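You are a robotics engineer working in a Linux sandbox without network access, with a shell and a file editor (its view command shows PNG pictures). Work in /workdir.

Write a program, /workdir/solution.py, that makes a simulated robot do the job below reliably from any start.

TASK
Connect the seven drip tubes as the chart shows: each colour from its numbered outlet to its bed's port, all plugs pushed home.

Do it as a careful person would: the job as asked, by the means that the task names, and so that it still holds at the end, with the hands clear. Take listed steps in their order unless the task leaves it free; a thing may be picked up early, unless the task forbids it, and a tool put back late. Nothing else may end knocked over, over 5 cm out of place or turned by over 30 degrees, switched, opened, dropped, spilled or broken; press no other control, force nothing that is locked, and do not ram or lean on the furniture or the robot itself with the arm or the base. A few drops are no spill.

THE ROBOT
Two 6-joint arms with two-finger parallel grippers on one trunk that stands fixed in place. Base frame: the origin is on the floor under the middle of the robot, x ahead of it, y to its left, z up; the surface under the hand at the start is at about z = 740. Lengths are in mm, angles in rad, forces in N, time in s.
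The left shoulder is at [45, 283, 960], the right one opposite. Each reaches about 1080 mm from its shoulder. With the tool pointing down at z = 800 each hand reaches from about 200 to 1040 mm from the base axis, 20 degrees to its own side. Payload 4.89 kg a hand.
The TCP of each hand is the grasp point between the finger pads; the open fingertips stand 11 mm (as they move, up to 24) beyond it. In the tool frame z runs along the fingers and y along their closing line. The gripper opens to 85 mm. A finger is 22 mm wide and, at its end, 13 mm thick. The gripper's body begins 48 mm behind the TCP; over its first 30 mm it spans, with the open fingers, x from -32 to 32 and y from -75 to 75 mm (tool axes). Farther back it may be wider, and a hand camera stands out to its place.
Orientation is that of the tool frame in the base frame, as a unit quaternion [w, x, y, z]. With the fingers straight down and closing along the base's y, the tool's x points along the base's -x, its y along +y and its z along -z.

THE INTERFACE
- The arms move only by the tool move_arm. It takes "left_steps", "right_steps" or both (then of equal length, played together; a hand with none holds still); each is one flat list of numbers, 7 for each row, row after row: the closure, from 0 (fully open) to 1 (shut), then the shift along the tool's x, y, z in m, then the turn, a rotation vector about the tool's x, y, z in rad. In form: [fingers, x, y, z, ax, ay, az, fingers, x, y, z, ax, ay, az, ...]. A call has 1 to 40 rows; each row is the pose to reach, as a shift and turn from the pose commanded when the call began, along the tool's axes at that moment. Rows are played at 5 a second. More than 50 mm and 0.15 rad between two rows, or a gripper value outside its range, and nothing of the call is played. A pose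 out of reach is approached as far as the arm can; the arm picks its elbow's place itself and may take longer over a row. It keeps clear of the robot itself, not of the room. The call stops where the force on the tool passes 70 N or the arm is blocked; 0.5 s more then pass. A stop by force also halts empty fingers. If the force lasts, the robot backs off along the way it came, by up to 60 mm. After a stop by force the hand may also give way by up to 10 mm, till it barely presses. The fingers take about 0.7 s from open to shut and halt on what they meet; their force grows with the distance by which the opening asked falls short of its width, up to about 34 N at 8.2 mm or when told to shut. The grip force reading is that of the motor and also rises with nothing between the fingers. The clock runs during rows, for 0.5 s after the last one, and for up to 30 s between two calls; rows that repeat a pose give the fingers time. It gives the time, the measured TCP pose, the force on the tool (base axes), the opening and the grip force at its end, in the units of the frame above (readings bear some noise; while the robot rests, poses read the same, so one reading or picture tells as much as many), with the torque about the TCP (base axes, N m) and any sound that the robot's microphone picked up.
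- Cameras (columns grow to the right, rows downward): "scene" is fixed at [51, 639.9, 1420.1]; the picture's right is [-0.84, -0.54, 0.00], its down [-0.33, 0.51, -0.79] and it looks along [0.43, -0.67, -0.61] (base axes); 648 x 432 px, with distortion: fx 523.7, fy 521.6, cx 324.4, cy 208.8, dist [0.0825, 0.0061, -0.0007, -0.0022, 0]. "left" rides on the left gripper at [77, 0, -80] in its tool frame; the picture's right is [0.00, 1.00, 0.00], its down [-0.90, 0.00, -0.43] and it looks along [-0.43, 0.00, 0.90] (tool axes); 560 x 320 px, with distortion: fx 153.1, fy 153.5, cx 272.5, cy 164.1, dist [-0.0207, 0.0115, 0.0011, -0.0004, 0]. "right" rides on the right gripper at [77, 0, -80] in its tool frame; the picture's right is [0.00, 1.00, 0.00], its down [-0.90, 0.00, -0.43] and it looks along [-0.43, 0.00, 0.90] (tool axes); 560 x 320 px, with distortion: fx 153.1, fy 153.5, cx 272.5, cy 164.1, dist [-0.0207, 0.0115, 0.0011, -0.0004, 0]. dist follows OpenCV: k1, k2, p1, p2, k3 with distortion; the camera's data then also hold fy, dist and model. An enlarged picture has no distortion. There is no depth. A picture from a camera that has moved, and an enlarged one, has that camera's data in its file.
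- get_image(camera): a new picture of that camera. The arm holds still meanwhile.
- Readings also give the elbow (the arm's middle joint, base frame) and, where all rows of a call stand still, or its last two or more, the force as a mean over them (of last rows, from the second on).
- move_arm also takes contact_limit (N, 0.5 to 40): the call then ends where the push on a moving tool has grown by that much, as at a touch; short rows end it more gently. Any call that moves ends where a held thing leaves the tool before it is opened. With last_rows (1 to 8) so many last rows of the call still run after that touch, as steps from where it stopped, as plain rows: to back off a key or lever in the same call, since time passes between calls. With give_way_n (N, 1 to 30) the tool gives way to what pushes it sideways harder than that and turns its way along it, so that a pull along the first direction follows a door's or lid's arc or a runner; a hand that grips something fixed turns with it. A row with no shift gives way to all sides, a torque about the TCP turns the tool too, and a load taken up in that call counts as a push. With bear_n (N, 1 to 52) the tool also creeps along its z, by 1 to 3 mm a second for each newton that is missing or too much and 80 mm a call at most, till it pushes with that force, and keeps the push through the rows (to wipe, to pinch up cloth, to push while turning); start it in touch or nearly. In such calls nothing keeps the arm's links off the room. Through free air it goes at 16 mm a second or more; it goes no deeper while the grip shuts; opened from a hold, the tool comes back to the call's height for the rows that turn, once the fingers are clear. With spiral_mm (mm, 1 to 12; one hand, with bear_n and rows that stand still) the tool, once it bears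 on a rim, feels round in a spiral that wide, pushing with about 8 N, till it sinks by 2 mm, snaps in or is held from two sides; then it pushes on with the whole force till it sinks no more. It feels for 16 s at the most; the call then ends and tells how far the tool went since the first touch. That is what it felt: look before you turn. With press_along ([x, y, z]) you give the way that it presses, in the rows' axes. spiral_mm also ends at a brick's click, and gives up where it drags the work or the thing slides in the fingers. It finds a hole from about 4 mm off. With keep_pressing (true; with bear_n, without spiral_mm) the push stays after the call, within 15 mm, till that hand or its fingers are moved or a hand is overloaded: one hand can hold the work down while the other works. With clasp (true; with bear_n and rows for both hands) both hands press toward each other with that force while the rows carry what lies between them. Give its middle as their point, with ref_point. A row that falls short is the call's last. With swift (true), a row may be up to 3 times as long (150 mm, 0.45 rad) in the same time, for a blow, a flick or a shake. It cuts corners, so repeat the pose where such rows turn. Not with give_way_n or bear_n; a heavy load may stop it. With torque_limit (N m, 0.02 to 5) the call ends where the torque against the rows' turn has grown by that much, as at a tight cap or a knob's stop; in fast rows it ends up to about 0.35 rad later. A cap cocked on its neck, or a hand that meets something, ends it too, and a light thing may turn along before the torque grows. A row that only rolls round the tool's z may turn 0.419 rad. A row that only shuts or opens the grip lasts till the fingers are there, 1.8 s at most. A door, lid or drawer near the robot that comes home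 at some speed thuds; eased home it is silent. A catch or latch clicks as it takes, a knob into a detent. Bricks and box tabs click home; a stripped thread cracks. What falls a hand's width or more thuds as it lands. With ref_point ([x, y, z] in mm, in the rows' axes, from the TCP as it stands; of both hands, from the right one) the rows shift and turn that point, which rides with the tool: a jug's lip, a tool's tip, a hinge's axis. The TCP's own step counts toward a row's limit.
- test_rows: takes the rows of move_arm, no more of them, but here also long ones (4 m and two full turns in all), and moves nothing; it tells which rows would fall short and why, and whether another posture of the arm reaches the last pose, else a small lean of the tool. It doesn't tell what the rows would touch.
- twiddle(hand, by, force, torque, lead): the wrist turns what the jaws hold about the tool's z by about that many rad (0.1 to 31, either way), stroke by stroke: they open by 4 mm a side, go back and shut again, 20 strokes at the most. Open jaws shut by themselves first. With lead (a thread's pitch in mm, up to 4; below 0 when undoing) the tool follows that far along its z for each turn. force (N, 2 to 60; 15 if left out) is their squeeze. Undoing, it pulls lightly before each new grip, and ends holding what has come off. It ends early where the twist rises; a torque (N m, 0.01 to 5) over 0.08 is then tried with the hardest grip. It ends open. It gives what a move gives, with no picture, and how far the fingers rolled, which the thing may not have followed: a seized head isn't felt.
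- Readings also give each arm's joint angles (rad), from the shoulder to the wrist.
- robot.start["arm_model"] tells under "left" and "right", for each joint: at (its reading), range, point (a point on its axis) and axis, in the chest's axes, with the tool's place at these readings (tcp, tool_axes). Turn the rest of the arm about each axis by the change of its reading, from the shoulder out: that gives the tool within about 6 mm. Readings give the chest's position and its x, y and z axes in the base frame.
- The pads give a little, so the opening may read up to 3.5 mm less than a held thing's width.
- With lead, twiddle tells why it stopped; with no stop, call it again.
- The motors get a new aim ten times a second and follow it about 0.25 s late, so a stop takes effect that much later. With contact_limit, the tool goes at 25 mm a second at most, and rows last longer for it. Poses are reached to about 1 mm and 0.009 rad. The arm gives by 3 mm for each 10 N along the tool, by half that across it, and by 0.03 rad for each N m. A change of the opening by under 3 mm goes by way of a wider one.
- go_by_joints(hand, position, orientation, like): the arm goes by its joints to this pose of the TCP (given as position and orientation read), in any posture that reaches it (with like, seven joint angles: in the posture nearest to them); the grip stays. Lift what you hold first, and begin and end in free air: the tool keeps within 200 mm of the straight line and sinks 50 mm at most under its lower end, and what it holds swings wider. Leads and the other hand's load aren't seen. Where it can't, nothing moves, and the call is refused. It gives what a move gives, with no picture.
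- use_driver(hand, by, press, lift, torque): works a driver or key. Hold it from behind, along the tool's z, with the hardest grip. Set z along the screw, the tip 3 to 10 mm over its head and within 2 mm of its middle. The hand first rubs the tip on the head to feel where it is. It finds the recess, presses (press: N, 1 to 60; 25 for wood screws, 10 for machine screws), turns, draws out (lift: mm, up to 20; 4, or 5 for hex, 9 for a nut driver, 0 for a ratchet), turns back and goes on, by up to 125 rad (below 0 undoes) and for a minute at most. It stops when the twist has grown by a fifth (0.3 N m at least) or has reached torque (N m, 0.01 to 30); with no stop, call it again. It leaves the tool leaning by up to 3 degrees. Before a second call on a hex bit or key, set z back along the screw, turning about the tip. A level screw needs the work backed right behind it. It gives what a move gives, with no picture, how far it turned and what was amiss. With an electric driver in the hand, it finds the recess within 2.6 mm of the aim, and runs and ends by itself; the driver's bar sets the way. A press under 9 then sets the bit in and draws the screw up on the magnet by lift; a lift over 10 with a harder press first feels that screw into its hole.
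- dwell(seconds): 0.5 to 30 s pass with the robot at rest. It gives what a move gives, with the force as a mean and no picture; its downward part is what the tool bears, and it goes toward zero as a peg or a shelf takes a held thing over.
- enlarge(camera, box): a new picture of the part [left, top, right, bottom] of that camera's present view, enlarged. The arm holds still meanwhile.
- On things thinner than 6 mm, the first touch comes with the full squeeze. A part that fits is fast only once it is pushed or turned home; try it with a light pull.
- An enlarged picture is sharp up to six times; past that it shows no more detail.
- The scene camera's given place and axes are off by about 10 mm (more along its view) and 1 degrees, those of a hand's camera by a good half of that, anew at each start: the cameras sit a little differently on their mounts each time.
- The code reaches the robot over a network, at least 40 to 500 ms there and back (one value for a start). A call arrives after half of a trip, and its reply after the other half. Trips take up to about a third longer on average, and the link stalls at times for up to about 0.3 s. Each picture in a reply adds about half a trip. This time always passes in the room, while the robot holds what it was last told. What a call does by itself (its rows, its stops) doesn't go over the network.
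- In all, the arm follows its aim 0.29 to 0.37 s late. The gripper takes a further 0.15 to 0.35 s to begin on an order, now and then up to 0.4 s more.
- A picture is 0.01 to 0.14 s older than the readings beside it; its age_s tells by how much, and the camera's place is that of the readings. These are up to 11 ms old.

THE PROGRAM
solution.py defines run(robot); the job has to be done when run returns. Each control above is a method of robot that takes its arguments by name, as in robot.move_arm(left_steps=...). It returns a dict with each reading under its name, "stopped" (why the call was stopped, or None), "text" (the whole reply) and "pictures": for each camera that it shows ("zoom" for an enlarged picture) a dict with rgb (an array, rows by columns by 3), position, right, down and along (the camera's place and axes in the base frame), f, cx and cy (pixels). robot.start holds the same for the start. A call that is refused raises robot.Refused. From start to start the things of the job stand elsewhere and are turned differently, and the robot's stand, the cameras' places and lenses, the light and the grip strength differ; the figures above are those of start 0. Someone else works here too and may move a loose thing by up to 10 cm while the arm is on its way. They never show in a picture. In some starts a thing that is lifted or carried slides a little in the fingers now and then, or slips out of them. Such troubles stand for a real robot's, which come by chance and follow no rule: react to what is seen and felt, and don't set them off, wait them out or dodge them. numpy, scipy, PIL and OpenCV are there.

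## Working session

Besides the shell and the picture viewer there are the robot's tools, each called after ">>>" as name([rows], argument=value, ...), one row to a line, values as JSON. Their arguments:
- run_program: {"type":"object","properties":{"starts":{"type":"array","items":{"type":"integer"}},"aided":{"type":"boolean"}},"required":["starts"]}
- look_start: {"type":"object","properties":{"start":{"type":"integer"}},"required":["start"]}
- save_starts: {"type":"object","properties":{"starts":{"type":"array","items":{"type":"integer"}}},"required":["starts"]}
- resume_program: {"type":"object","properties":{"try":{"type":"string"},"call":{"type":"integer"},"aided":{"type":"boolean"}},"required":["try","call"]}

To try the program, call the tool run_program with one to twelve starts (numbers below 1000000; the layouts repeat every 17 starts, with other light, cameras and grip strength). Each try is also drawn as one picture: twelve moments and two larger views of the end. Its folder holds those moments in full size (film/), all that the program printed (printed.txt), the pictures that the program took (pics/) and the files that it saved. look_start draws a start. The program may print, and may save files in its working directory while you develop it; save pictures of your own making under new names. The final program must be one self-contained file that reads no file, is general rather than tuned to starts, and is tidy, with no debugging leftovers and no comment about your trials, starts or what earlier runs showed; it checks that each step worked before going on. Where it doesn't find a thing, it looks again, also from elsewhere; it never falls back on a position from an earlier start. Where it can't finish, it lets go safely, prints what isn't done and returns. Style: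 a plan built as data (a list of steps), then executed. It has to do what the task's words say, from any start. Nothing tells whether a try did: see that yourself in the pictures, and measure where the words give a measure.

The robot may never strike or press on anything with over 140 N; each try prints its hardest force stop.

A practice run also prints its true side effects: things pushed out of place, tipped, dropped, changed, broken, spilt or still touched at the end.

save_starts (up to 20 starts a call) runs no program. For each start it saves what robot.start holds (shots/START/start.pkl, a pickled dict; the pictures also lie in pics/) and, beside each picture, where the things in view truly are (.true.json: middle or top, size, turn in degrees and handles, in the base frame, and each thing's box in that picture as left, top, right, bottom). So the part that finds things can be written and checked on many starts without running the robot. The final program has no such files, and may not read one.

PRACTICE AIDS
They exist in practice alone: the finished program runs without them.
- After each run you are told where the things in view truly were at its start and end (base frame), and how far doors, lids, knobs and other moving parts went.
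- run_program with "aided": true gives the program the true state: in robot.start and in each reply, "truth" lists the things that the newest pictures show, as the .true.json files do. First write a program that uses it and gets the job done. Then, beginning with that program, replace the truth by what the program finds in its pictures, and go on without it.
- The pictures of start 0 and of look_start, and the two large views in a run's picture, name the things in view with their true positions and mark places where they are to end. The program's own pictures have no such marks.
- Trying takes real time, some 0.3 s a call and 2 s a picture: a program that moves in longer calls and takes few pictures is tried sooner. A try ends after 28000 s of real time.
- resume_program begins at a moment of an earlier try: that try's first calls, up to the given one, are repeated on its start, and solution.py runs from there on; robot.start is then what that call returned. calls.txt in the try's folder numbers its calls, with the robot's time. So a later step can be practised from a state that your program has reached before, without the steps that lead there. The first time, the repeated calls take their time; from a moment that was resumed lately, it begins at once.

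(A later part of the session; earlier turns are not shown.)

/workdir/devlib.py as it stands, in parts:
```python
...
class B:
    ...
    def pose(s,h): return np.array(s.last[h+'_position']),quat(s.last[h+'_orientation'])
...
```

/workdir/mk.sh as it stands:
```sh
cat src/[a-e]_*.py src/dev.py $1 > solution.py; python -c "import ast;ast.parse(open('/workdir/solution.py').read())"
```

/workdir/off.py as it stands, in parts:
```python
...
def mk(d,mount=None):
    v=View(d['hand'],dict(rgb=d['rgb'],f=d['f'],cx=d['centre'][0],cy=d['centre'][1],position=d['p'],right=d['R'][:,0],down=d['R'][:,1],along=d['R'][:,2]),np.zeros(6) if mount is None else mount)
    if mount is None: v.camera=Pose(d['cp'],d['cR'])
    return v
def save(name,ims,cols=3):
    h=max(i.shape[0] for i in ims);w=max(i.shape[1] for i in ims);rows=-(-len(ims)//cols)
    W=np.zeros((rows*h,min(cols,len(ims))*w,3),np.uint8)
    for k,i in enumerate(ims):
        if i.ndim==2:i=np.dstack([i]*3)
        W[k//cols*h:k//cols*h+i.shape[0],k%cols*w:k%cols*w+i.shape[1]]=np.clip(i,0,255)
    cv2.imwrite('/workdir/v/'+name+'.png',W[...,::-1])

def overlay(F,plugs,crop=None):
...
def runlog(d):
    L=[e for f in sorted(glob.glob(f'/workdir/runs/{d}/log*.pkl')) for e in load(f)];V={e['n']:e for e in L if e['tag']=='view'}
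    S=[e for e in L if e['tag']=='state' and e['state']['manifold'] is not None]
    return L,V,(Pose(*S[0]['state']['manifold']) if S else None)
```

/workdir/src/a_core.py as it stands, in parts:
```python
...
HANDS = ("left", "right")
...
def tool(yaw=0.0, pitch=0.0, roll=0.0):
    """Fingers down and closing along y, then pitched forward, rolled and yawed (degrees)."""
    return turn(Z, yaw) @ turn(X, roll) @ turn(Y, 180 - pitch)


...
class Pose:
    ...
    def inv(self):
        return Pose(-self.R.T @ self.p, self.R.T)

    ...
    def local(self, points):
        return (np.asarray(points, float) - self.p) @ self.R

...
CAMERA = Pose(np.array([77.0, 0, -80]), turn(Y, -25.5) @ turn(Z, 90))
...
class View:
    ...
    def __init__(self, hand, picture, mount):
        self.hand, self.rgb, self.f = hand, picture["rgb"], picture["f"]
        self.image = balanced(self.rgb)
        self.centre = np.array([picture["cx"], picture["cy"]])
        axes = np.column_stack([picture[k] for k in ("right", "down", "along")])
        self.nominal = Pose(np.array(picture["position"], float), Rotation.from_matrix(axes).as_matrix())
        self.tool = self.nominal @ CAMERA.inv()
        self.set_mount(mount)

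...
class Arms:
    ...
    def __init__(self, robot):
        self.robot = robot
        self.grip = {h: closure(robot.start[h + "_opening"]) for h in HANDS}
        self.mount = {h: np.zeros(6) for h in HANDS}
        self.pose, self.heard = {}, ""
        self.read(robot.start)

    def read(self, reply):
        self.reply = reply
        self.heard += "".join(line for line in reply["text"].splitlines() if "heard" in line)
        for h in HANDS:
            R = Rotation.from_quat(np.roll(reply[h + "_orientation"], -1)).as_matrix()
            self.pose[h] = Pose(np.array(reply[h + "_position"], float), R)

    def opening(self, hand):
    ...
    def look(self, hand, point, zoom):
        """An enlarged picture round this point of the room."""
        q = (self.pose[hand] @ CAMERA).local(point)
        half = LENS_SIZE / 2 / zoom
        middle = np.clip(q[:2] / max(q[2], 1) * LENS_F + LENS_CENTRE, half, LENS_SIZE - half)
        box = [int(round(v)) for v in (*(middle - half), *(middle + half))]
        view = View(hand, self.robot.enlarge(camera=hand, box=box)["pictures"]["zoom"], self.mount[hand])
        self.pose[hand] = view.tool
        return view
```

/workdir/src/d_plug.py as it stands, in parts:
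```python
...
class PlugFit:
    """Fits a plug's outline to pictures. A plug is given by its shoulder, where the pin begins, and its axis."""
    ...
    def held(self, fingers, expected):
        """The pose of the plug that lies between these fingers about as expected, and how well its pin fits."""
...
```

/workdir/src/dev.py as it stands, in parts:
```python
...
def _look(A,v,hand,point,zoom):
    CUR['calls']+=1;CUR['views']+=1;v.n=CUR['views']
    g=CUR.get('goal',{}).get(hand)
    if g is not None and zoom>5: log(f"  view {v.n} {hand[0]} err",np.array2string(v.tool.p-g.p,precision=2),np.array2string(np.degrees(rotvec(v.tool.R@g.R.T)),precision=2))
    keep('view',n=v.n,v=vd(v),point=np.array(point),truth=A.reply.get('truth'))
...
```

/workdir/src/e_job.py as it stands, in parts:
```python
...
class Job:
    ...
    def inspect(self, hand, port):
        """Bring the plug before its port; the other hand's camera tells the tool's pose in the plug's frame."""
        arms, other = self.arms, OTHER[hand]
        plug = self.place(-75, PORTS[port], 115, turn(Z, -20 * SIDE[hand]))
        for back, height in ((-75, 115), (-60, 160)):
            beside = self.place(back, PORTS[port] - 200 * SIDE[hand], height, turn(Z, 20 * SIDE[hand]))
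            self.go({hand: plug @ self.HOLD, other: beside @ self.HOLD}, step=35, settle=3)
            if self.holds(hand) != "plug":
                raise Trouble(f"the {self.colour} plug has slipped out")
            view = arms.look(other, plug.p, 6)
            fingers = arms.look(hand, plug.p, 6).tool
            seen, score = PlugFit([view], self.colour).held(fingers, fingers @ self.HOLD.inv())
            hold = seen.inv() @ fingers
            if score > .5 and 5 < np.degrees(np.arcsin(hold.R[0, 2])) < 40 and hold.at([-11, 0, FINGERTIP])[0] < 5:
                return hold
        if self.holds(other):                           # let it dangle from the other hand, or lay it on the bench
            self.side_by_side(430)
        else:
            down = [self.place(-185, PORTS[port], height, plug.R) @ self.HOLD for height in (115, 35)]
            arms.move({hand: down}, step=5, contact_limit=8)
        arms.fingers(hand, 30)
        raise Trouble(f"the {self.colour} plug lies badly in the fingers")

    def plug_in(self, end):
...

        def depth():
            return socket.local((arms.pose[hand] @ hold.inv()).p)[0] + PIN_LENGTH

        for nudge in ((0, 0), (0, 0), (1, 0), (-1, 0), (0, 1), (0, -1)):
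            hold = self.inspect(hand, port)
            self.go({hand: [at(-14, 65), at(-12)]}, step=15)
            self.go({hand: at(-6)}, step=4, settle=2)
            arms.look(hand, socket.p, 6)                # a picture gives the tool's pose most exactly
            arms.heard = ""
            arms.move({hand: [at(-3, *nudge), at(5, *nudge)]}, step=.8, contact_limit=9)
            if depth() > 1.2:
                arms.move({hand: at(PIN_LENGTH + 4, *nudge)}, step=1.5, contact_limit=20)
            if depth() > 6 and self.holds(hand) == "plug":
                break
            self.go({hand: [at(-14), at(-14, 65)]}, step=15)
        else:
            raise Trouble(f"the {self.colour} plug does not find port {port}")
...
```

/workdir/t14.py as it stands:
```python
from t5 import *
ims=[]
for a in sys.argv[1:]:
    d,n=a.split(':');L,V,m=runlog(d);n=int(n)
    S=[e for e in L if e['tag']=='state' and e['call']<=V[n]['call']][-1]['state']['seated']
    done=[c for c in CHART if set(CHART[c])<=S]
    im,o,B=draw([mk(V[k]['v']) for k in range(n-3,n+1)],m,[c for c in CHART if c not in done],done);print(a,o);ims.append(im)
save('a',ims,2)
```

```bash
cd /workdir && python - <<'EOF'
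def sub(path, old, new):
    s=open(path).read(); assert s.count(old)==1,(path,old[:60],s.count(old)); open(path,'w').write(s.replace(old,new))
A='src/a_core.py';E='src/e_job.py'
sub(A,'''        self.tool = self.nominal @ CAMERA.inv()
''','')
sub(A,'''        self.mount = {h: np.zeros(6) for h in HANDS}
''','''        self.mount = {h: np.zeros(6) for h in HANDS}    # how each camera truly sits, from its given place
        self.given = {h: [] for h in HANDS}             # its given place in the tool's frame, picture by picture
''')
sub(A,'''            R = Rotation.from_quat(np.roll(reply[h + "_orientation"], -1)).as_matrix()
            self.pose[h] = Pose(np.array(reply[h + "_position"], float), R)
''','''            self.pose[h] = self.reading(h)

    def reading(self, hand):
        R = Rotation.from_quat(np.roll(self.reply[hand + "_orientation"], -1)).as_matrix()
        return Pose(np.array(self.reply[hand + "_position"], float), R)
''')
sub(A,'''        """An enlarged picture round this point of the room."""
''','''        """An enlarged picture round this point of the room; it also gives the tool's pose more exactly."""
''')
sub(A,'''        self.pose[hand] = view.tool
''','''        self.given[hand].append(self.reading(hand).local(view.nominal.p))
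        self.pose[hand] = view.nominal @ Pose(np.median(self.given[hand], axis=0), CAMERA.R).inv()
''')
sub(E,'''            fingers = arms.look(hand, plug.p, 6).tool
''','''            arms.look(hand, plug.p, 6)
            fingers = arms.pose[hand]
''')
sub(E,'''            arms.look(hand, socket.p, 6)                # a picture gives the tool's pose most exactly
''','''            arms.look(hand, socket.p, 6)
''')
s=open('src/dev.py').read().replace('v.tool.p','A.pose[hand].p').replace('v.tool.R','A.pose[hand].R');open('src/dev.py','w').write(s)
EOF
cat > t21.py <<'EOF'
from off import *
ims=[]
for a in sys.argv[1:]:
    d,ns=a.split(':');L,V,m=runlog(d)
    for n in map(int,ns.split(',')):
        v=mk(V[n]['v']);w=mk(V[n+1]['v']);fingers=w.nominal@CAMERA.inv()
        F=PlugFit([v],V[n]['colour']);seen,score=F.held(fingers,fingers@Job.HOLD.inv())
        e=fingers@Job.HOLD.inv()
        im=overlay(F,[(seen.p,seen.R[:,0],0)],420)[0];cv2.putText(im,f'{d[-2:]}:{n} {score:.2f}',(5,20),0,.7,(255,255,0),2);ims.append(im)
save('a',ims,4)
EOF
python t21.py 027_start25:34,36,51,53,76,97,114,160 027_start29:34,76,93,119 027_start26:33,36,167,169
```

```text
(no output)
```

View /workdir/v/a.png

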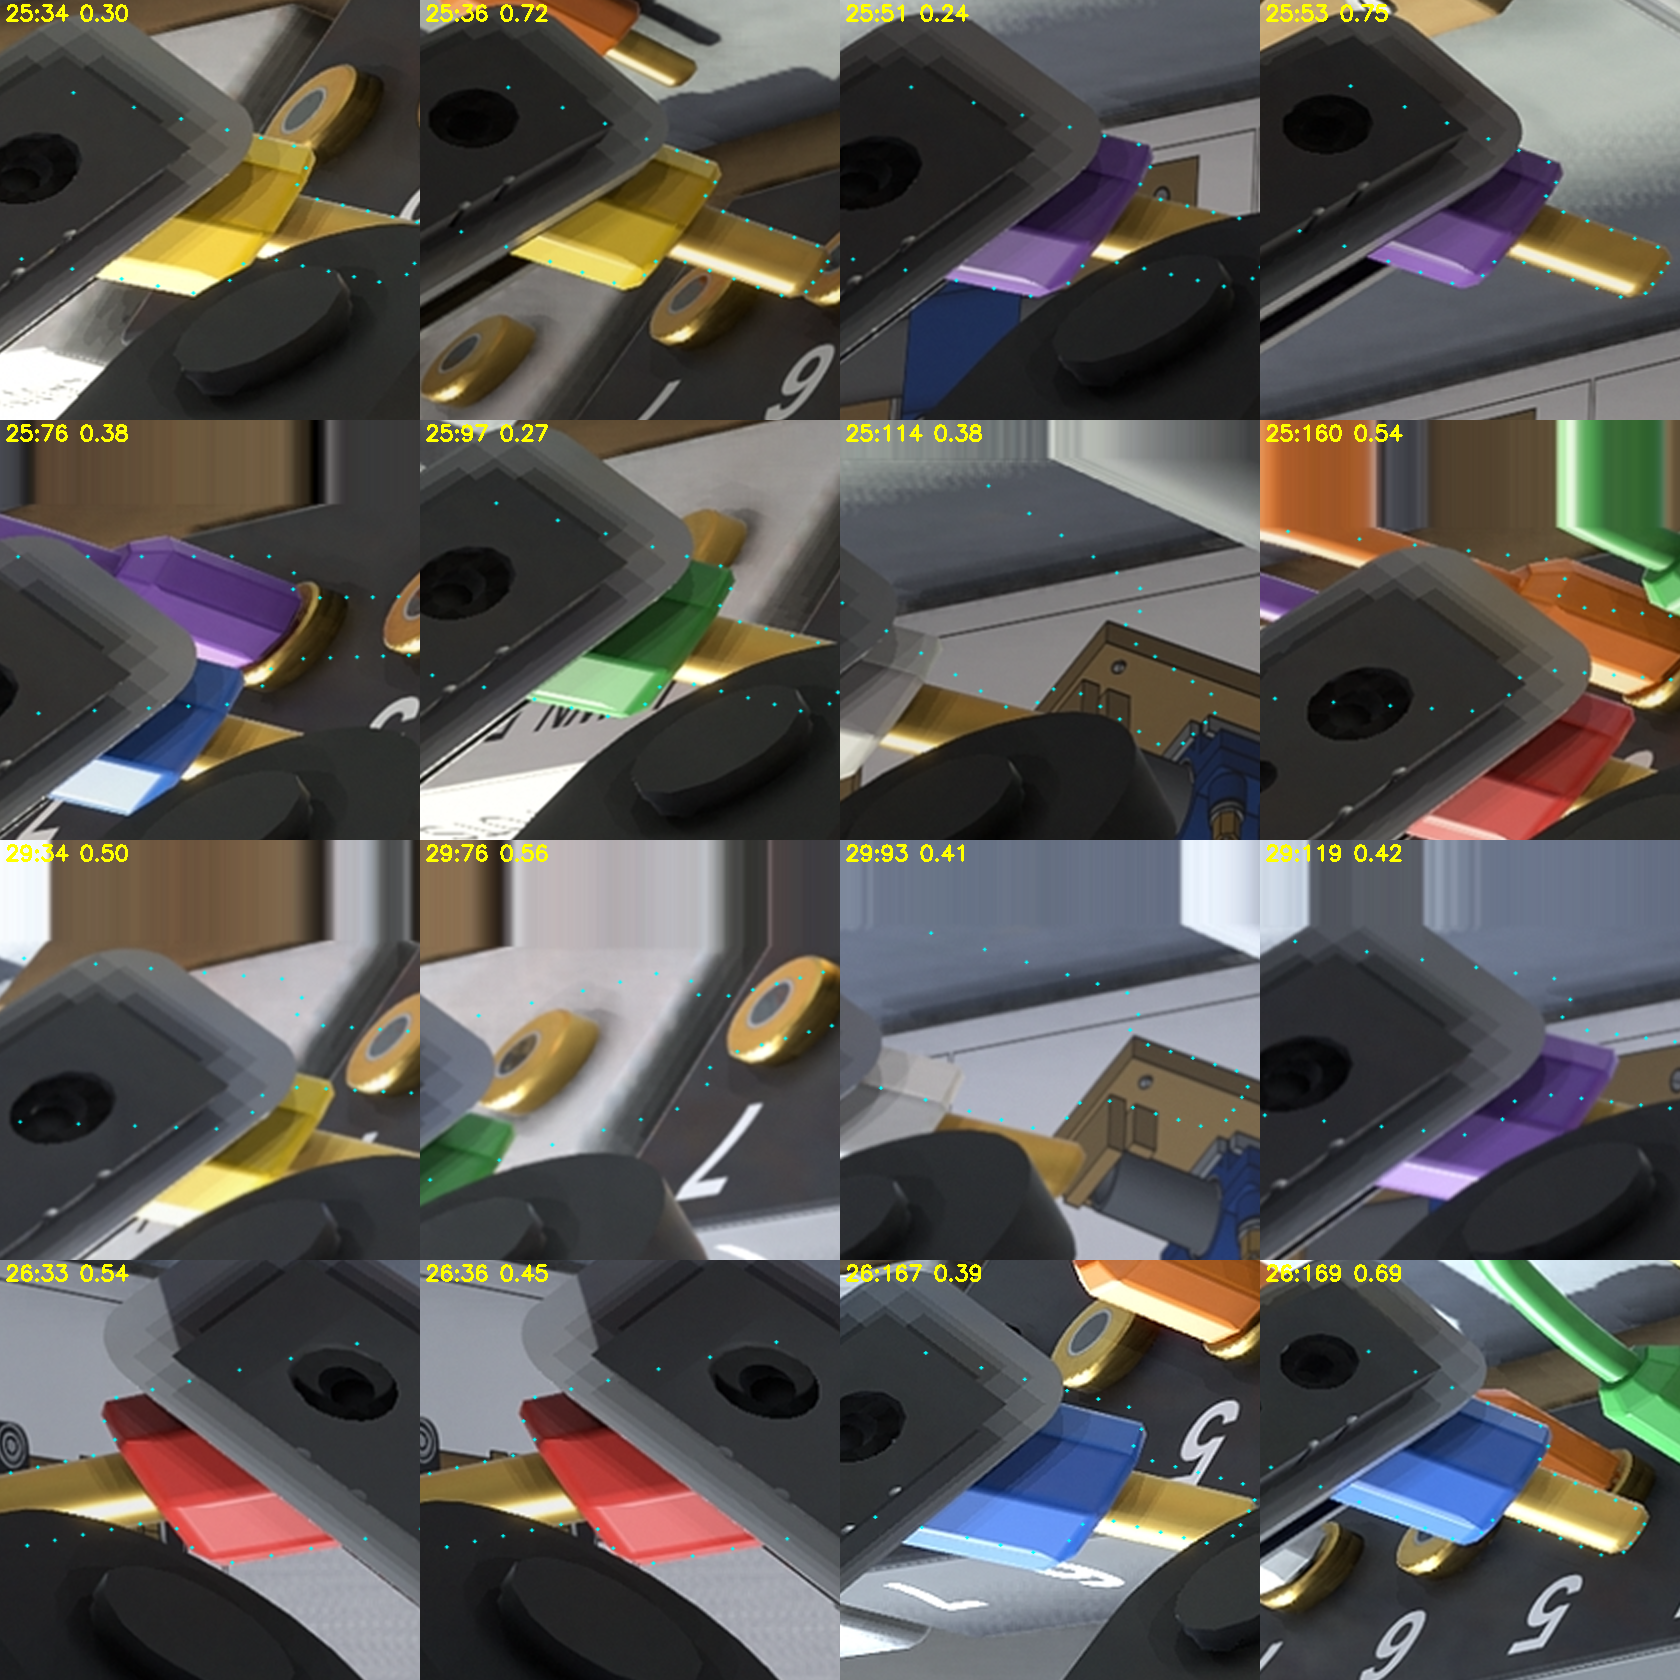

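```bash
cd /workdir && grep -h inhand runs/02[2467]_*/out.txt | awk '{print $NF}' | sort | uniq -c | tr '\n' ';' | sed 's/  */ /g'; echo; awk '/^== pick_up_tube/{p=1} {print}' runs/027_start37/out.txt | grep -E "green|search|pinch|TROUBLE" | grep -v option | cut -c1-140 | sed -n 1,80p
```

```text
 1 0.21; 1 0.24; 1 0.27; 2 0.3; 1 0.33; 1 0.35; 2 0.37; 4 0.38; 1 0.39; 1 0.4; 1 0.41; 1 0.42; 1 0.43; 2 0.44; 2 0.45; 2 0.47; 1 0.48; 1 0.49; 2 0.5; 3 0.51; 1 0.52; 2 0.53; 4 0.54; 4 0.55; 3 0.56; 2 0.57; 2 0.58; 2 0.59; 4 0.6; 5 0.61; 2 0.62; 5 0.63; 4 0.65; 2 0.66; 13 0.67; 10 0.68; 10 0.69; 12 0.7; 18 0.71; 33 0.72; 50 0.73; 55 0.74; 75 0.75; 41 0.76; 19 0.77; 10 0.78; 4 0.79;
  pinch white [-156.6  -49.1] [0.6 0.8] views to 22
  search 24 [-173.5   17.4  245.3] [-51. -24. -82.] 0.35 next [0.24, 0.23]
  search 27 [-173.3   17.4  245. ] [-52. -18. -83.] 0.4 next [0.28]
  search 30 [-214.5  151.9  189.6] [-10.  46. -88.] 0.31 next [0.21, 0.19]
  search 33 [-213.5  147.2  191. ] [ -9.  44. -89.] 0.42 next [0.25, 0.25]
  pinch purple [-270.4 -225. ] [1.  0.3] views to 50
  search 52 [-195.    25.4  181.8] [ 36. -11. -93.] 0.66 next []
  search 55 [-186.9   32.8  177.7] [ 45.  17. -88.] 0.68 next []
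  pinch green [-155.9  283.7] [-0.2 -1. ] views to 69
== take_plug () green call 189 cpu 60
  search 71 [-314.2  190.8   99.7] [-23.  70. -68.] 0.0 next [0.0, 0.0]
  search 74 [-286.9  150.7  127.8] [ 11.  33. -94.] 0.0 next [0.0, 0.0]
  search 77 [-308.7  161.2  146.4] [  4.  61. -79.] 0.0 next [0.0, 0.0]
  search 80 [-325.9  212.4   38.4] [ 15.  68. -72.] 0.0 next [0.0, 0.0]
!! TROUBLE no green plug was seen dangling
== recover () green call 216 cpu 84
== take_plug () green call 218 cpu 84
  search 83 [-335.6  225.    83.2] [ 12.  78. -61.] 0.0 next [0.0, 0.0]
  search 86 [-315.4  201.3  108.1] [  3.  78. -62.] 0.0 next [0.0, 0.0]
  search 89 [-317.2  182.8  129.2] [  5.  58. -81.] 0.0 next [0.0, 0.0]
  search 92 [-283.8  174.9   70.2] [ 20.  27. -94.] 0.0 next [0.0, 0.0]
!! TROUBLE no green plug was seen dangling
== recover () green call 245 cpu 108
== take_plug () green call 247 cpu 108
  search 95 [-326.2  188.7  102.4] [-36.  68. -64.] 0.0 next [0.0, 0.0]
  search 98 [-320.   215.5  101.2] [ 13.  72. -68.] 0.0 next [0.0, 0.0]
  search 101 [-325.8  217.9  115.1] [ 10.  68. -72.] 0.0 next [0.0, 0.0]
  search 104 [-312.3  184.7   59.9] [-10.  49. -86.] 0.0 next [0.0, 0.0]
!! TROUBLE no green plug was seen dangling
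== recover () green call 274 cpu 128
== put_down ('left',) green call 276 cpu 128
== pick_up_tube () green call 281 cpu 128
  pinch red [-148.   196.6] [ 0.7 -0.7] views to 110
  search 112 [-173.5   48.4  180. ] [ 65.  20. -73.] 0.69 next []
  search 115 [-164.1   35.9  180.4] [ 35.   2. -94.] 0.71 next []
  pinch yellow [-219.4  319.9] [ 1.  -0.2] views to 129
  search 131 [-189.3   41.3  179.9] [ 35.  12. -93.] 0.64 next [0.35]
  search 134 [-190.    30.9  175.5] [ 41. -17. -89.] 0.69 next []
  pinch blue [-276.7   45. ] [ 0.9 -0.5] views to 148
  search 150 [-199.6   31.4  179.5] [ 36.  12. -92.] 0.69 next []
  search 153 [-190.4   29.4  176.1] [ 45. -17. -87.] 0.68 next [0.18]
  pinch green [-246.5  137.3] [ 0.8 -0.6] views to 167
== take_plug () green call 487 cpu 184
  search 169 [-180.3   40.1  181.9] [ 33.   9. -94.] 0.67 next []
== take_plug () green call 501 cpu 191
  search 172 [-193.4   34.9  175.8] [ 45. -11. -88.] 0.64 next [0.18]
== plug_in ('bed',) green call 515 cpu 196
== plug_in ('outlet',) green call 526 cpu 197
== pick_up_tube () green call 537 cpu 198
  pinch orange [-166.6 -223.7] [ 0.9 -0.5] views to 186
  search 188 [-228.1   33.4  187.6] [  8.  -7. -99.] 0.69 next [0.61, 0.61]
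  search 191 [-197.3    9.2  150.2] [ 40.   0. -91.] 0.74 next [0.37]
```

```bash
cd /workdir && cat > t22.py <<'EOF'
from off import *
ims=[]
for a in sys.argv[1:]:
    d,ns=a.split(':');L,V,m=runlog(d)
    for n in map(int,ns.split(',')):
        im=np.ascontiguousarray(V[n]['v']['rgb']);cv2.putText(im,f'{d[-2:]}:{n}',(5,20),0,.7,(255,255,0),2);ims.append(im)
save('a',ims,3)
EOF
python t14.py 027_start37:69 027_start37:110 | cut -c1-200; cp v/a.png v/b.png; python t22.py 027_start37:70,71,72,73,74,75,83,84,85,95,96,97; awk '/^== pick_up_tube.*purple/,/^== take_plug/' runs/027_start37/out.txt | cut -c1-200
```

```text
027_start37:69 ['r2 22 0.4', 'b2 0 0.1', 'y2 17 0.0', 'g2 0 0.6', 'o2 16 4.6']
027_start37:110 ['r2 0 0.0', 'b2 23 0.3', 'y2 0 0.0', 'g2 0 3.8', 'o2 8 4.6']
== pick_up_tube () purple call 175 cpu 57
  #176 t=415.0 l [-153.3  232.   308.9] err [-0.2 -3.   1. ] 0.3 F [-0.4, -0.2, -0.5] op 16.3  
  #176 t=415.0 r [-152.9 -144.6  306.3] err [ 0.2  0.4 -1.6] 0.5 F [0.2, -0.3, -0.2] op 16.7  
   option red 2 cov 22 cost 0.4 [-135.5  180.3]
   option blue 2 cov 0 cost 0.1 [-263.   99.]
   option yellow 2 cov 17 cost 0.0 [-232.2  267.8]
   option green 2 cov 0 cost 0.6 [-155.9  283.7]
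   option orange 2 cov 16 cost 0.9 [-157.5 -226.1]
  pinch green [-155.9  283.7] [-0.2 -1. ] views to 69
  reach True ('l', array([-170.9,  283.7,  -31. ]), array([-99.,  -0.,   0.]))
  #182 t=423.9 l [-155.3  283.5   48.5] err [ 0.6 -0.2 -0.5] 0.2 F [-0.1, -0.6, 0.2] op 16.3  
  #182 t=423.9 r [-171.1 -299.9  312.1] err [-1.1  0.2  2.1] 0.2 F [-0.7, -0.7, 0.4] op 16.7  
  recentre [-0.5  0.1] [-15.6 -98.8]
  #184 t=426.3 l [-156.4  283.9   33.8] err [-0.   0.2 -0.2] 0.2 F [0.3, 0.7, 0.4] op 16.3  
  #185 t=429.4 l [-155.8  283.9  -13.1] err [0.6 0.2 0.9] 0.4 F [-0.1, -0.4, -0.4] op 16.3  
  #186 t=432.0 l [-156.9  284.2  -24.7] err [-0.5  0.5  5.3] 0.1 F [-0.1, -1.0, 0.5] op 16.3 stopped in row 9 (left hand): the force on the tool changed by as much as was asked; the commanded pose now
  #187 t=433.9 l [-156.9  284.2  -24.7] err [0. 0. 0.] 0.0 F [-0.1, -0.8, -0.1] op 5.3  
  #189 t=447.3 l [-154.7  283.   250.2] err [ 1.7 -0.7  0.2] 0.1 F [-0.4, -0.2, -0.4] op 5.3  
== take_plug () green call 189 cpu 60
```

View /workdir/v/a.png

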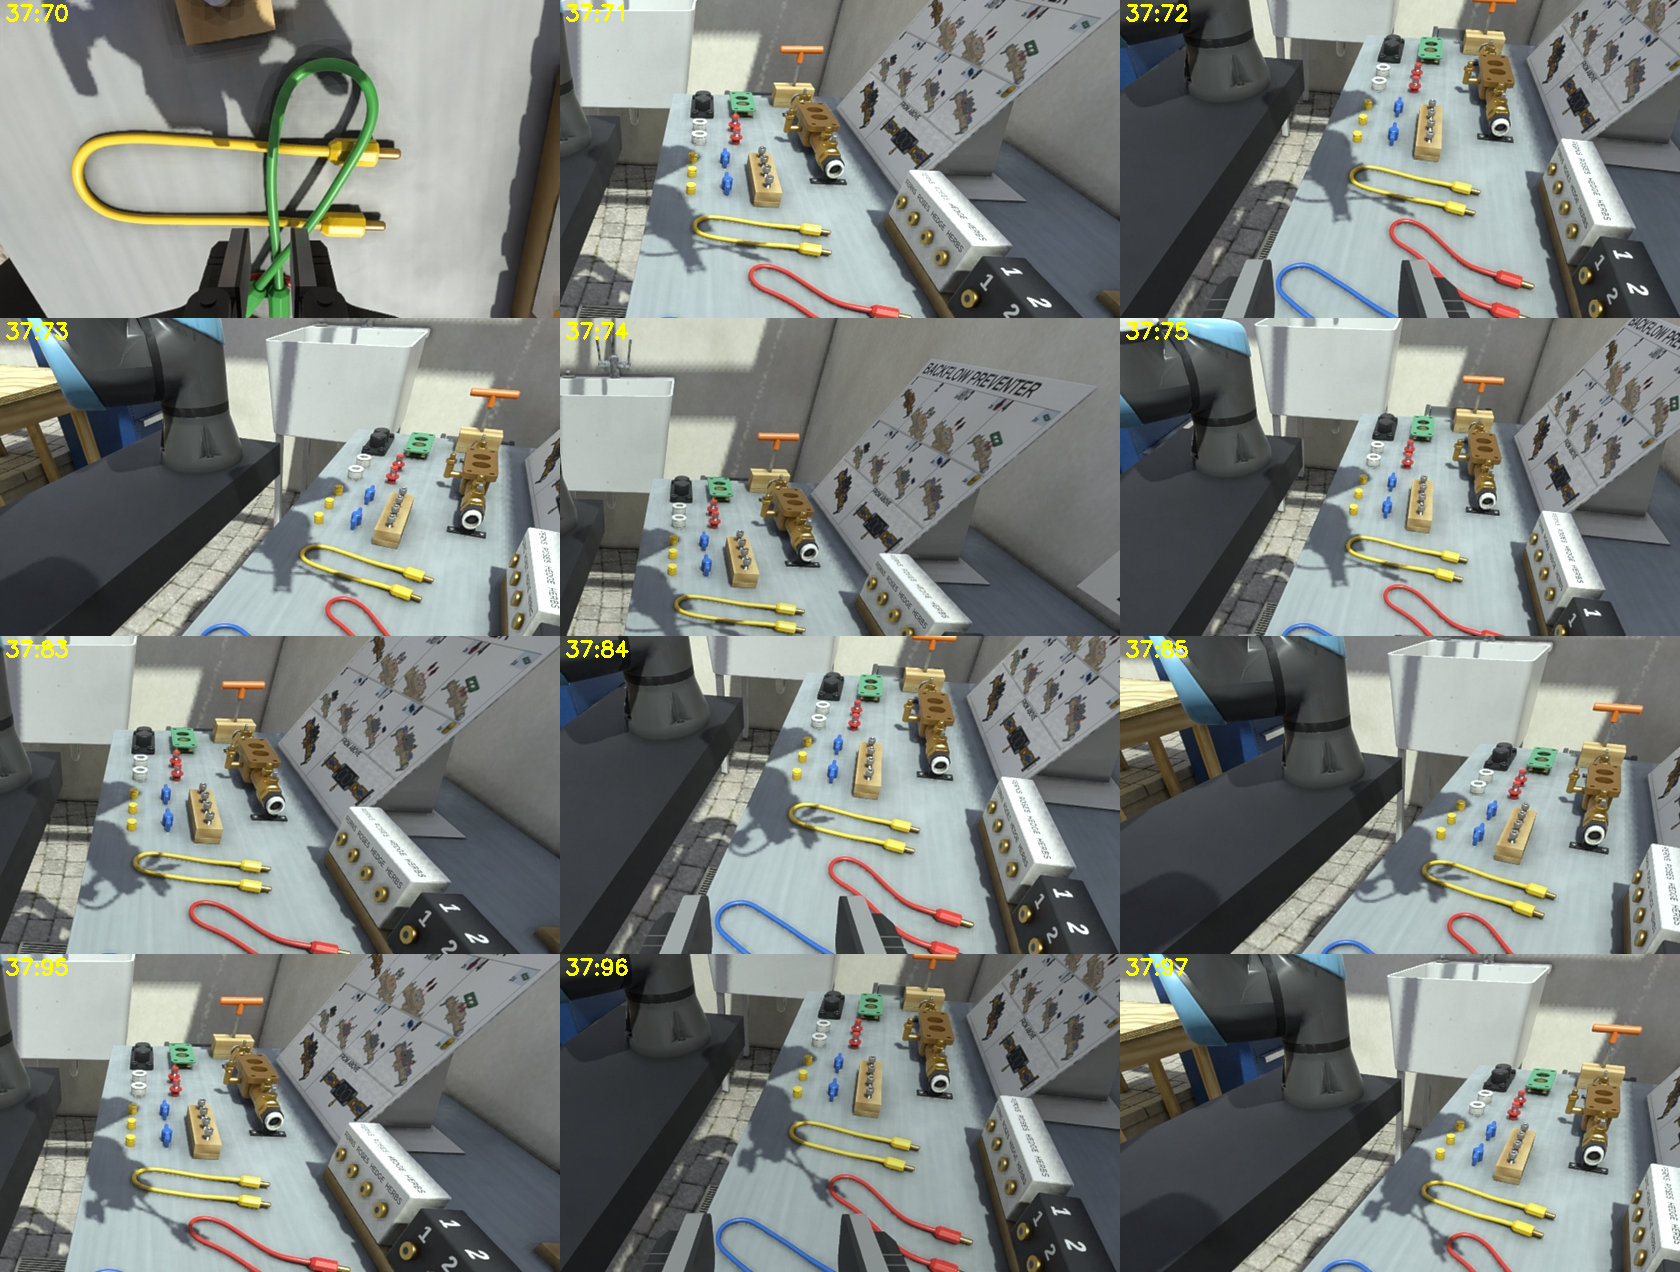

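View /workdir/v/b.png

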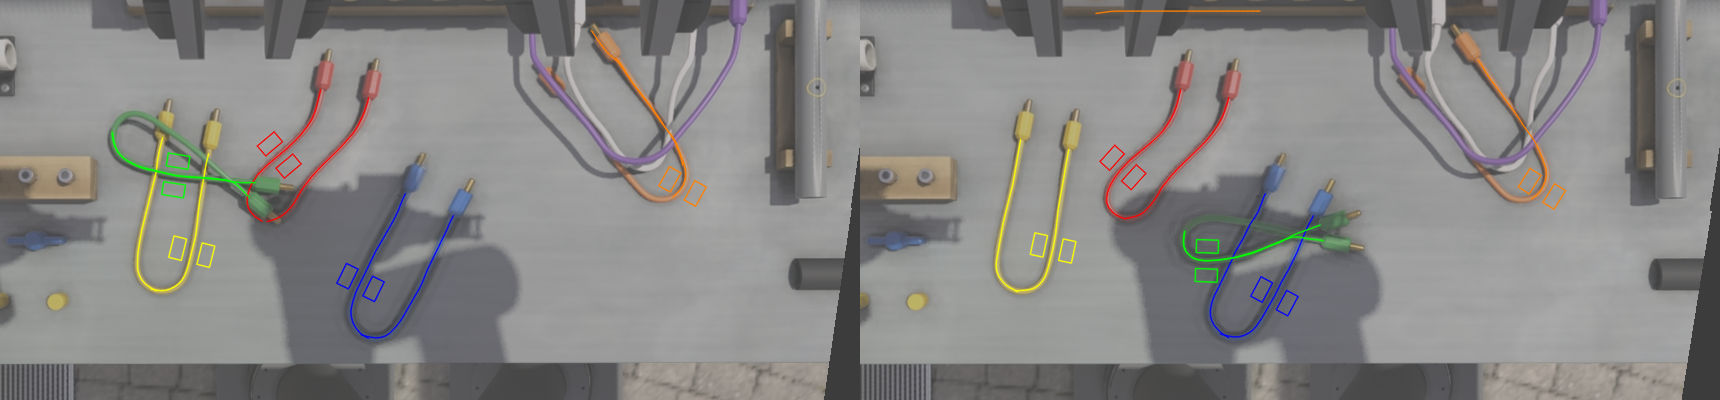

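```bash
cd /workdir && ls && wc -l src/*.py && cat mk.sh && cat src/a_core.py
```

```text
ba0.py
cal0.npy
devlib.py
e1.py
e2.py
e3.py
e4.py
e5.py
faults.py
kin.py
lean_test.py
mk.sh
mont.py
montage.py
obs.pkl
off.py
pics
plugdim.py
probe_cam.py
probe_reach.py
runs
shots
sm.sh
solution.py
src
src_v021
src_v022
src_v024
start0
t1.py
t10.py
t11.py
t12.py
t13.py
t14.py
t15.py
t16.py
t17.py
t18.py
t19.py
t2.py
t20.py
t21.py
t22.py
t3.py
t4.py
t5.py
t6.py
t7.py
t8.py
t9.py
v
  230 src/a_core.py
  106 src/b_manifold.py
  189 src/c_bench.py
  100 src/d_plug.py
   66 src/dev.py
  467 src/e_job.py
 1158 total
cat src/[a-e]_*.py src/dev.py $1 > solution.py; python -c "import ast;ast.parse(open('/workdir/solution.py').read())"
"""Connect the seven drip tubes to the manifold as the chart shows.

The hand cameras find the manifold, which also calibrates them, and map the tubes on the bench. For each tube, one
hand pinches it and lets it dangle, and then each hand takes one of its plugs out of the air. Each hand's camera
measures how the other hand holds its plug, and the plugs are pushed into their ports till they snap home.
After a setback the plan is built anew from what is plugged in and what the hands hold.

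Lengths are in mm. The manifold's frame has x into the ports, y to the left along them, and z up.
"""
import itertools
from dataclasses import dataclass

import cv2
import numpy as np
from scipy.optimize import least_squares
from scipy.spatial.transform import Rotation

# ---------------------------------------------------------------- the job
# The chart: tube colour -> (outlet, bed).
CHART = {
    "red": ("1", "ROSES"), "blue": ("2", "FERNS"), "yellow": ("3", "HEDGE"),
    "green": ("4", "HERBS"), "orange": ("5", "LAWN"), "purple": ("6", "TREE"),
    "white": ("7", "POTS"),
}
# The manifold: each port's place along it (mm to the left of outlet 4).
PORTS = {
    "FERNS": 305, "ROSES": 265, "HEDGE": 225, "HERBS": 185,
    "1": 120, "2": 80, "3": 40, "4": 0, "5": -40, "6": -80, "7": -120,
    "LAWN": -185, "POTS": -225, "TREE": -265,
}
PORT_HEIGHT = 50.0          # bore axes above the bench
BENCH_DEPTH = 340.0         # from the ports to the bench's near edge
BENCH_Z = 740.0             # about, in the base frame
BORE_R, RING_R = 4.7, 10.0
TUBE_R, TUBE_LENGTH = 3.0, 330.0
PLUG_R, PIN_R, PIN_LENGTH = 7.5, 3.15, 14.0

# ---------------------------------------------------------------- the robot
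HANDS = ("left", "right")
SIDE = {"left": 1, "right": -1}
OTHER = {"left": "right", "right": "left"}
FINGERTIP = 24.0            # tips of nearly shut fingers beyond the TCP
FINGER_WIDTH = 22.0
LENS_F, LENS_CENTRE, LENS_SIZE = 153.3, np.array([272.5, 164.1]), np.array([560, 320])
X, Y, Z = np.eye(3)


class Trouble(Exception):
    """A step did not work out."""


def unit(v):
    return v / np.linalg.norm(v, axis=-1, keepdims=True)


def turn(axis, degrees):
    return Rotation.from_rotvec(np.radians(degrees) * np.asarray(axis, float)).as_matrix()


def rotvec(R):
    return Rotation.from_matrix(R).as_rotvec()


def spin(v):
    return Rotation.from_rotvec(v).as_matrix()


def frame(x, z):
    """The rotation with this x axis and its z axis as near to z as can be."""
    y = unit(np.cross(z, x))
    return np.column_stack([unit(x), y, np.cross(unit(x), y)])


def tool(yaw=0.0, pitch=0.0, roll=0.0):
    """Fingers down and closing along y, then pitched forward, rolled and yawed (degrees)."""
    return turn(Z, yaw) @ turn(X, roll) @ turn(Y, 180 - pitch)


def closure(opening):
    return float(np.interp(-opening, [-85, -51.4, -34.3, -25.3, -12.8, 0], [0, .4, .6, .7, .84, 1]))


@dataclass
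class Pose:
    p: np.ndarray
    R: np.ndarray

    def __matmul__(self, other):
        return Pose(self.p + self.R @ other.p, self.R @ other.R)

    def inv(self):
        return Pose(-self.R.T @ self.p, self.R.T)

    def at(self, points):
        return np.asarray(points, float) @ self.R.T + self.p

    def local(self, points):
        return (np.asarray(points, float) - self.p) @ self.R

    def shifted(self, d):
        return Pose(self.p + d, self.R)

    def toward(self, other, t):
        return Pose(self.p + t * (other.p - self.p), self.R @ spin(t * rotvec(self.R.T @ other.R)))


CAMERA = Pose(np.array([77.0, 0, -80]), turn(Y, -25.5) @ turn(Z, 90))


def balanced(rgb):
    """The picture as floats, with the cast of its greys taken out."""
    image = rgb.astype(np.float32) + 2
    pixels = image[::4, ::4].reshape(-1, 3)
    pixels = pixels[(pixels.min(1) > 40) & (pixels.max(1) < 250) & (pixels.max(1) < 1.45 * pixels.min(1))]
    if len(pixels) > 100:
        image /= np.median(pixels / pixels.mean(1, keepdims=True), axis=0)
    return image


def lookup(image, pixels):
    """The image's values at these (column, row) places."""
    flat = pixels.reshape(-1, 2).astype(np.float32)
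    rows = np.concatenate([flat, np.zeros((1024 - len(flat) % 1024, 2), np.float32)]).reshape(-1, 1024, 2)
    out = cv2.remap(image, rows, None, cv2.INTER_LINEAR, borderMode=cv2.BORDER_REPLICATE)
    return out.reshape(-1, *image.shape[2:])[:len(flat)].reshape(pixels.shape[:-1] + image.shape[2:])


class View:
    """An enlarged picture of a hand camera, with the camera's place."""

    def __init__(self, hand, picture, mount):
        self.hand, self.rgb, self.f = hand, picture["rgb"], picture["f"]
        self.image = balanced(self.rgb)
        self.centre = np.array([picture["cx"], picture["cy"]])
        axes = np.column_stack([picture[k] for k in ("right", "down", "along")])
        self.nominal = Pose(np.array(picture["position"], float), Rotation.from_matrix(axes).as_matrix())
        self.set_mount(mount)

    def set_mount(self, mount):
        self.camera = self.nominal @ Pose(mount[:3], spin(mount[3:]))

    def project(self, points):
        q = self.camera.local(points)
        return q[..., :2] / np.maximum(q[..., 2:], 1e-3) * self.f + self.centre

    def sees(self, points, margin=1):
        u = self.project(points)
        return ((u >= margin) & (u <= np.array(self.rgb.shape[1::-1]) - 1 - margin)).all(-1)

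    def sample(self, image, points):
        """The image's values where these points of the room appear."""
        return lookup(image, self.project(points))


class Arms:
    """Moves in the base frame, readings and pictures."""

    def __init__(self, robot):
        self.robot = robot
        self.grip = {h: closure(robot.start[h + "_opening"]) for h in HANDS}
        self.mount = {h: np.zeros(6) for h in HANDS}    # how each camera truly sits, from its given place
        self.given = {h: [] for h in HANDS}             # its given place in the tool's frame, picture by picture
        self.pose, self.heard = {}, ""
        self.read(robot.start)

    def read(self, reply):
        self.reply = reply
        self.heard += "".join(line for line in reply["text"].splitlines() if "heard" in line)
        for h in HANDS:
            self.pose[h] = self.reading(h)

    def reading(self, hand):
        R = Rotation.from_quat(np.roll(self.reply[hand + "_orientation"], -1)).as_matrix()
        return Pose(np.array(self.reply[hand + "_position"], float), R)

    def opening(self, hand):
        return self.reply[hand + "_opening"]

    def rows(self, hand, origin, poses):
        steps = [origin.inv() @ pose for pose in poses]
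        return [float(v) for s in steps for v in (self.grip[hand], *(s.p / 1000), *rotvec(s.R))]

    def path(self, ways, step, eased):
        """Rows through each hand's way points, the hands keeping pace with each other."""
        out = {h: [] for h in ways}
        here = {h: self.pose[h] for h in ways}
        for goals in zip(*ways.values()):
            legs = [here[h].inv() @ goal for h, goal in zip(ways, goals)]
            n = max(max(np.linalg.norm(leg.p) / step, np.linalg.norm(rotvec(leg.R)) / min(.14, step / 200))
                    for leg in legs)
            shares = np.linspace(0, 1, int(n * (1.6 if eased else 1)) + 2)[1:]
            for h, goal in zip(ways, goals):
                out[h] += [here[h].toward(goal, np.sin(t * np.pi / 2) ** 2 if eased else t) for t in shares]
                here[h] = goal
        return out

    def move(self, ways, step=45.0, settle=0, eased=False, **options):
        """Move along {hand: pose or list of poses}; returns why it stopped early, or None."""
        ways = {h: w if isinstance(w, list) else [w] for h, w in ways.items()}
        path = {h: rows + rows[-1:] * settle for h, rows in self.path(ways, step, eased).items()}
        origin = dict(self.pose)
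        for i in range(0, len(path[next(iter(path))]), 40):
            steps = {h + "_steps": self.rows(h, origin[h], path[h][i:i + 40]) for h in path}
            self.read(self.robot.move_arm(**steps, **options))
            if self.reply["stopped"]:
                return self.reply["stopped"]
            origin = {h: path[h][i:i + 40][-1] for h in path}
        return None

    def can_reach(self, goals):
        steps = {h + "_steps": self.rows(h, self.pose[h], [goal]) for h, goal in goals.items()}
        return "fall short" not in self.robot.test_rows(**steps)["text"]

    def fingers(self, hand, opening):
        self.grip[hand] = closure(opening)
        self.move({hand: self.pose[hand]}, settle=1)

    def wait(self, seconds):
        self.read(self.robot.dwell(seconds=seconds))

    def look(self, hand, point, zoom):
        """An enlarged picture round this point of the room; it also gives the tool's pose more exactly."""
        q = (self.pose[hand] @ CAMERA).local(point)
        half = LENS_SIZE / 2 / zoom
        middle = np.clip(q[:2] / max(q[2], 1) * LENS_F + LENS_CENTRE, half, LENS_SIZE - half)
        box = [int(round(v)) for v in (*(middle - half), *(middle + half))]
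        view = View(hand, self.robot.enlarge(camera=hand, box=box)["pictures"]["zoom"], self.mount[hand])
        self.given[hand].append(self.reading(hand).local(view.nominal.p))
        self.pose[hand] = view.nominal @ Pose(np.median(self.given[hand], axis=0), CAMERA.R).inv()
        return view
```

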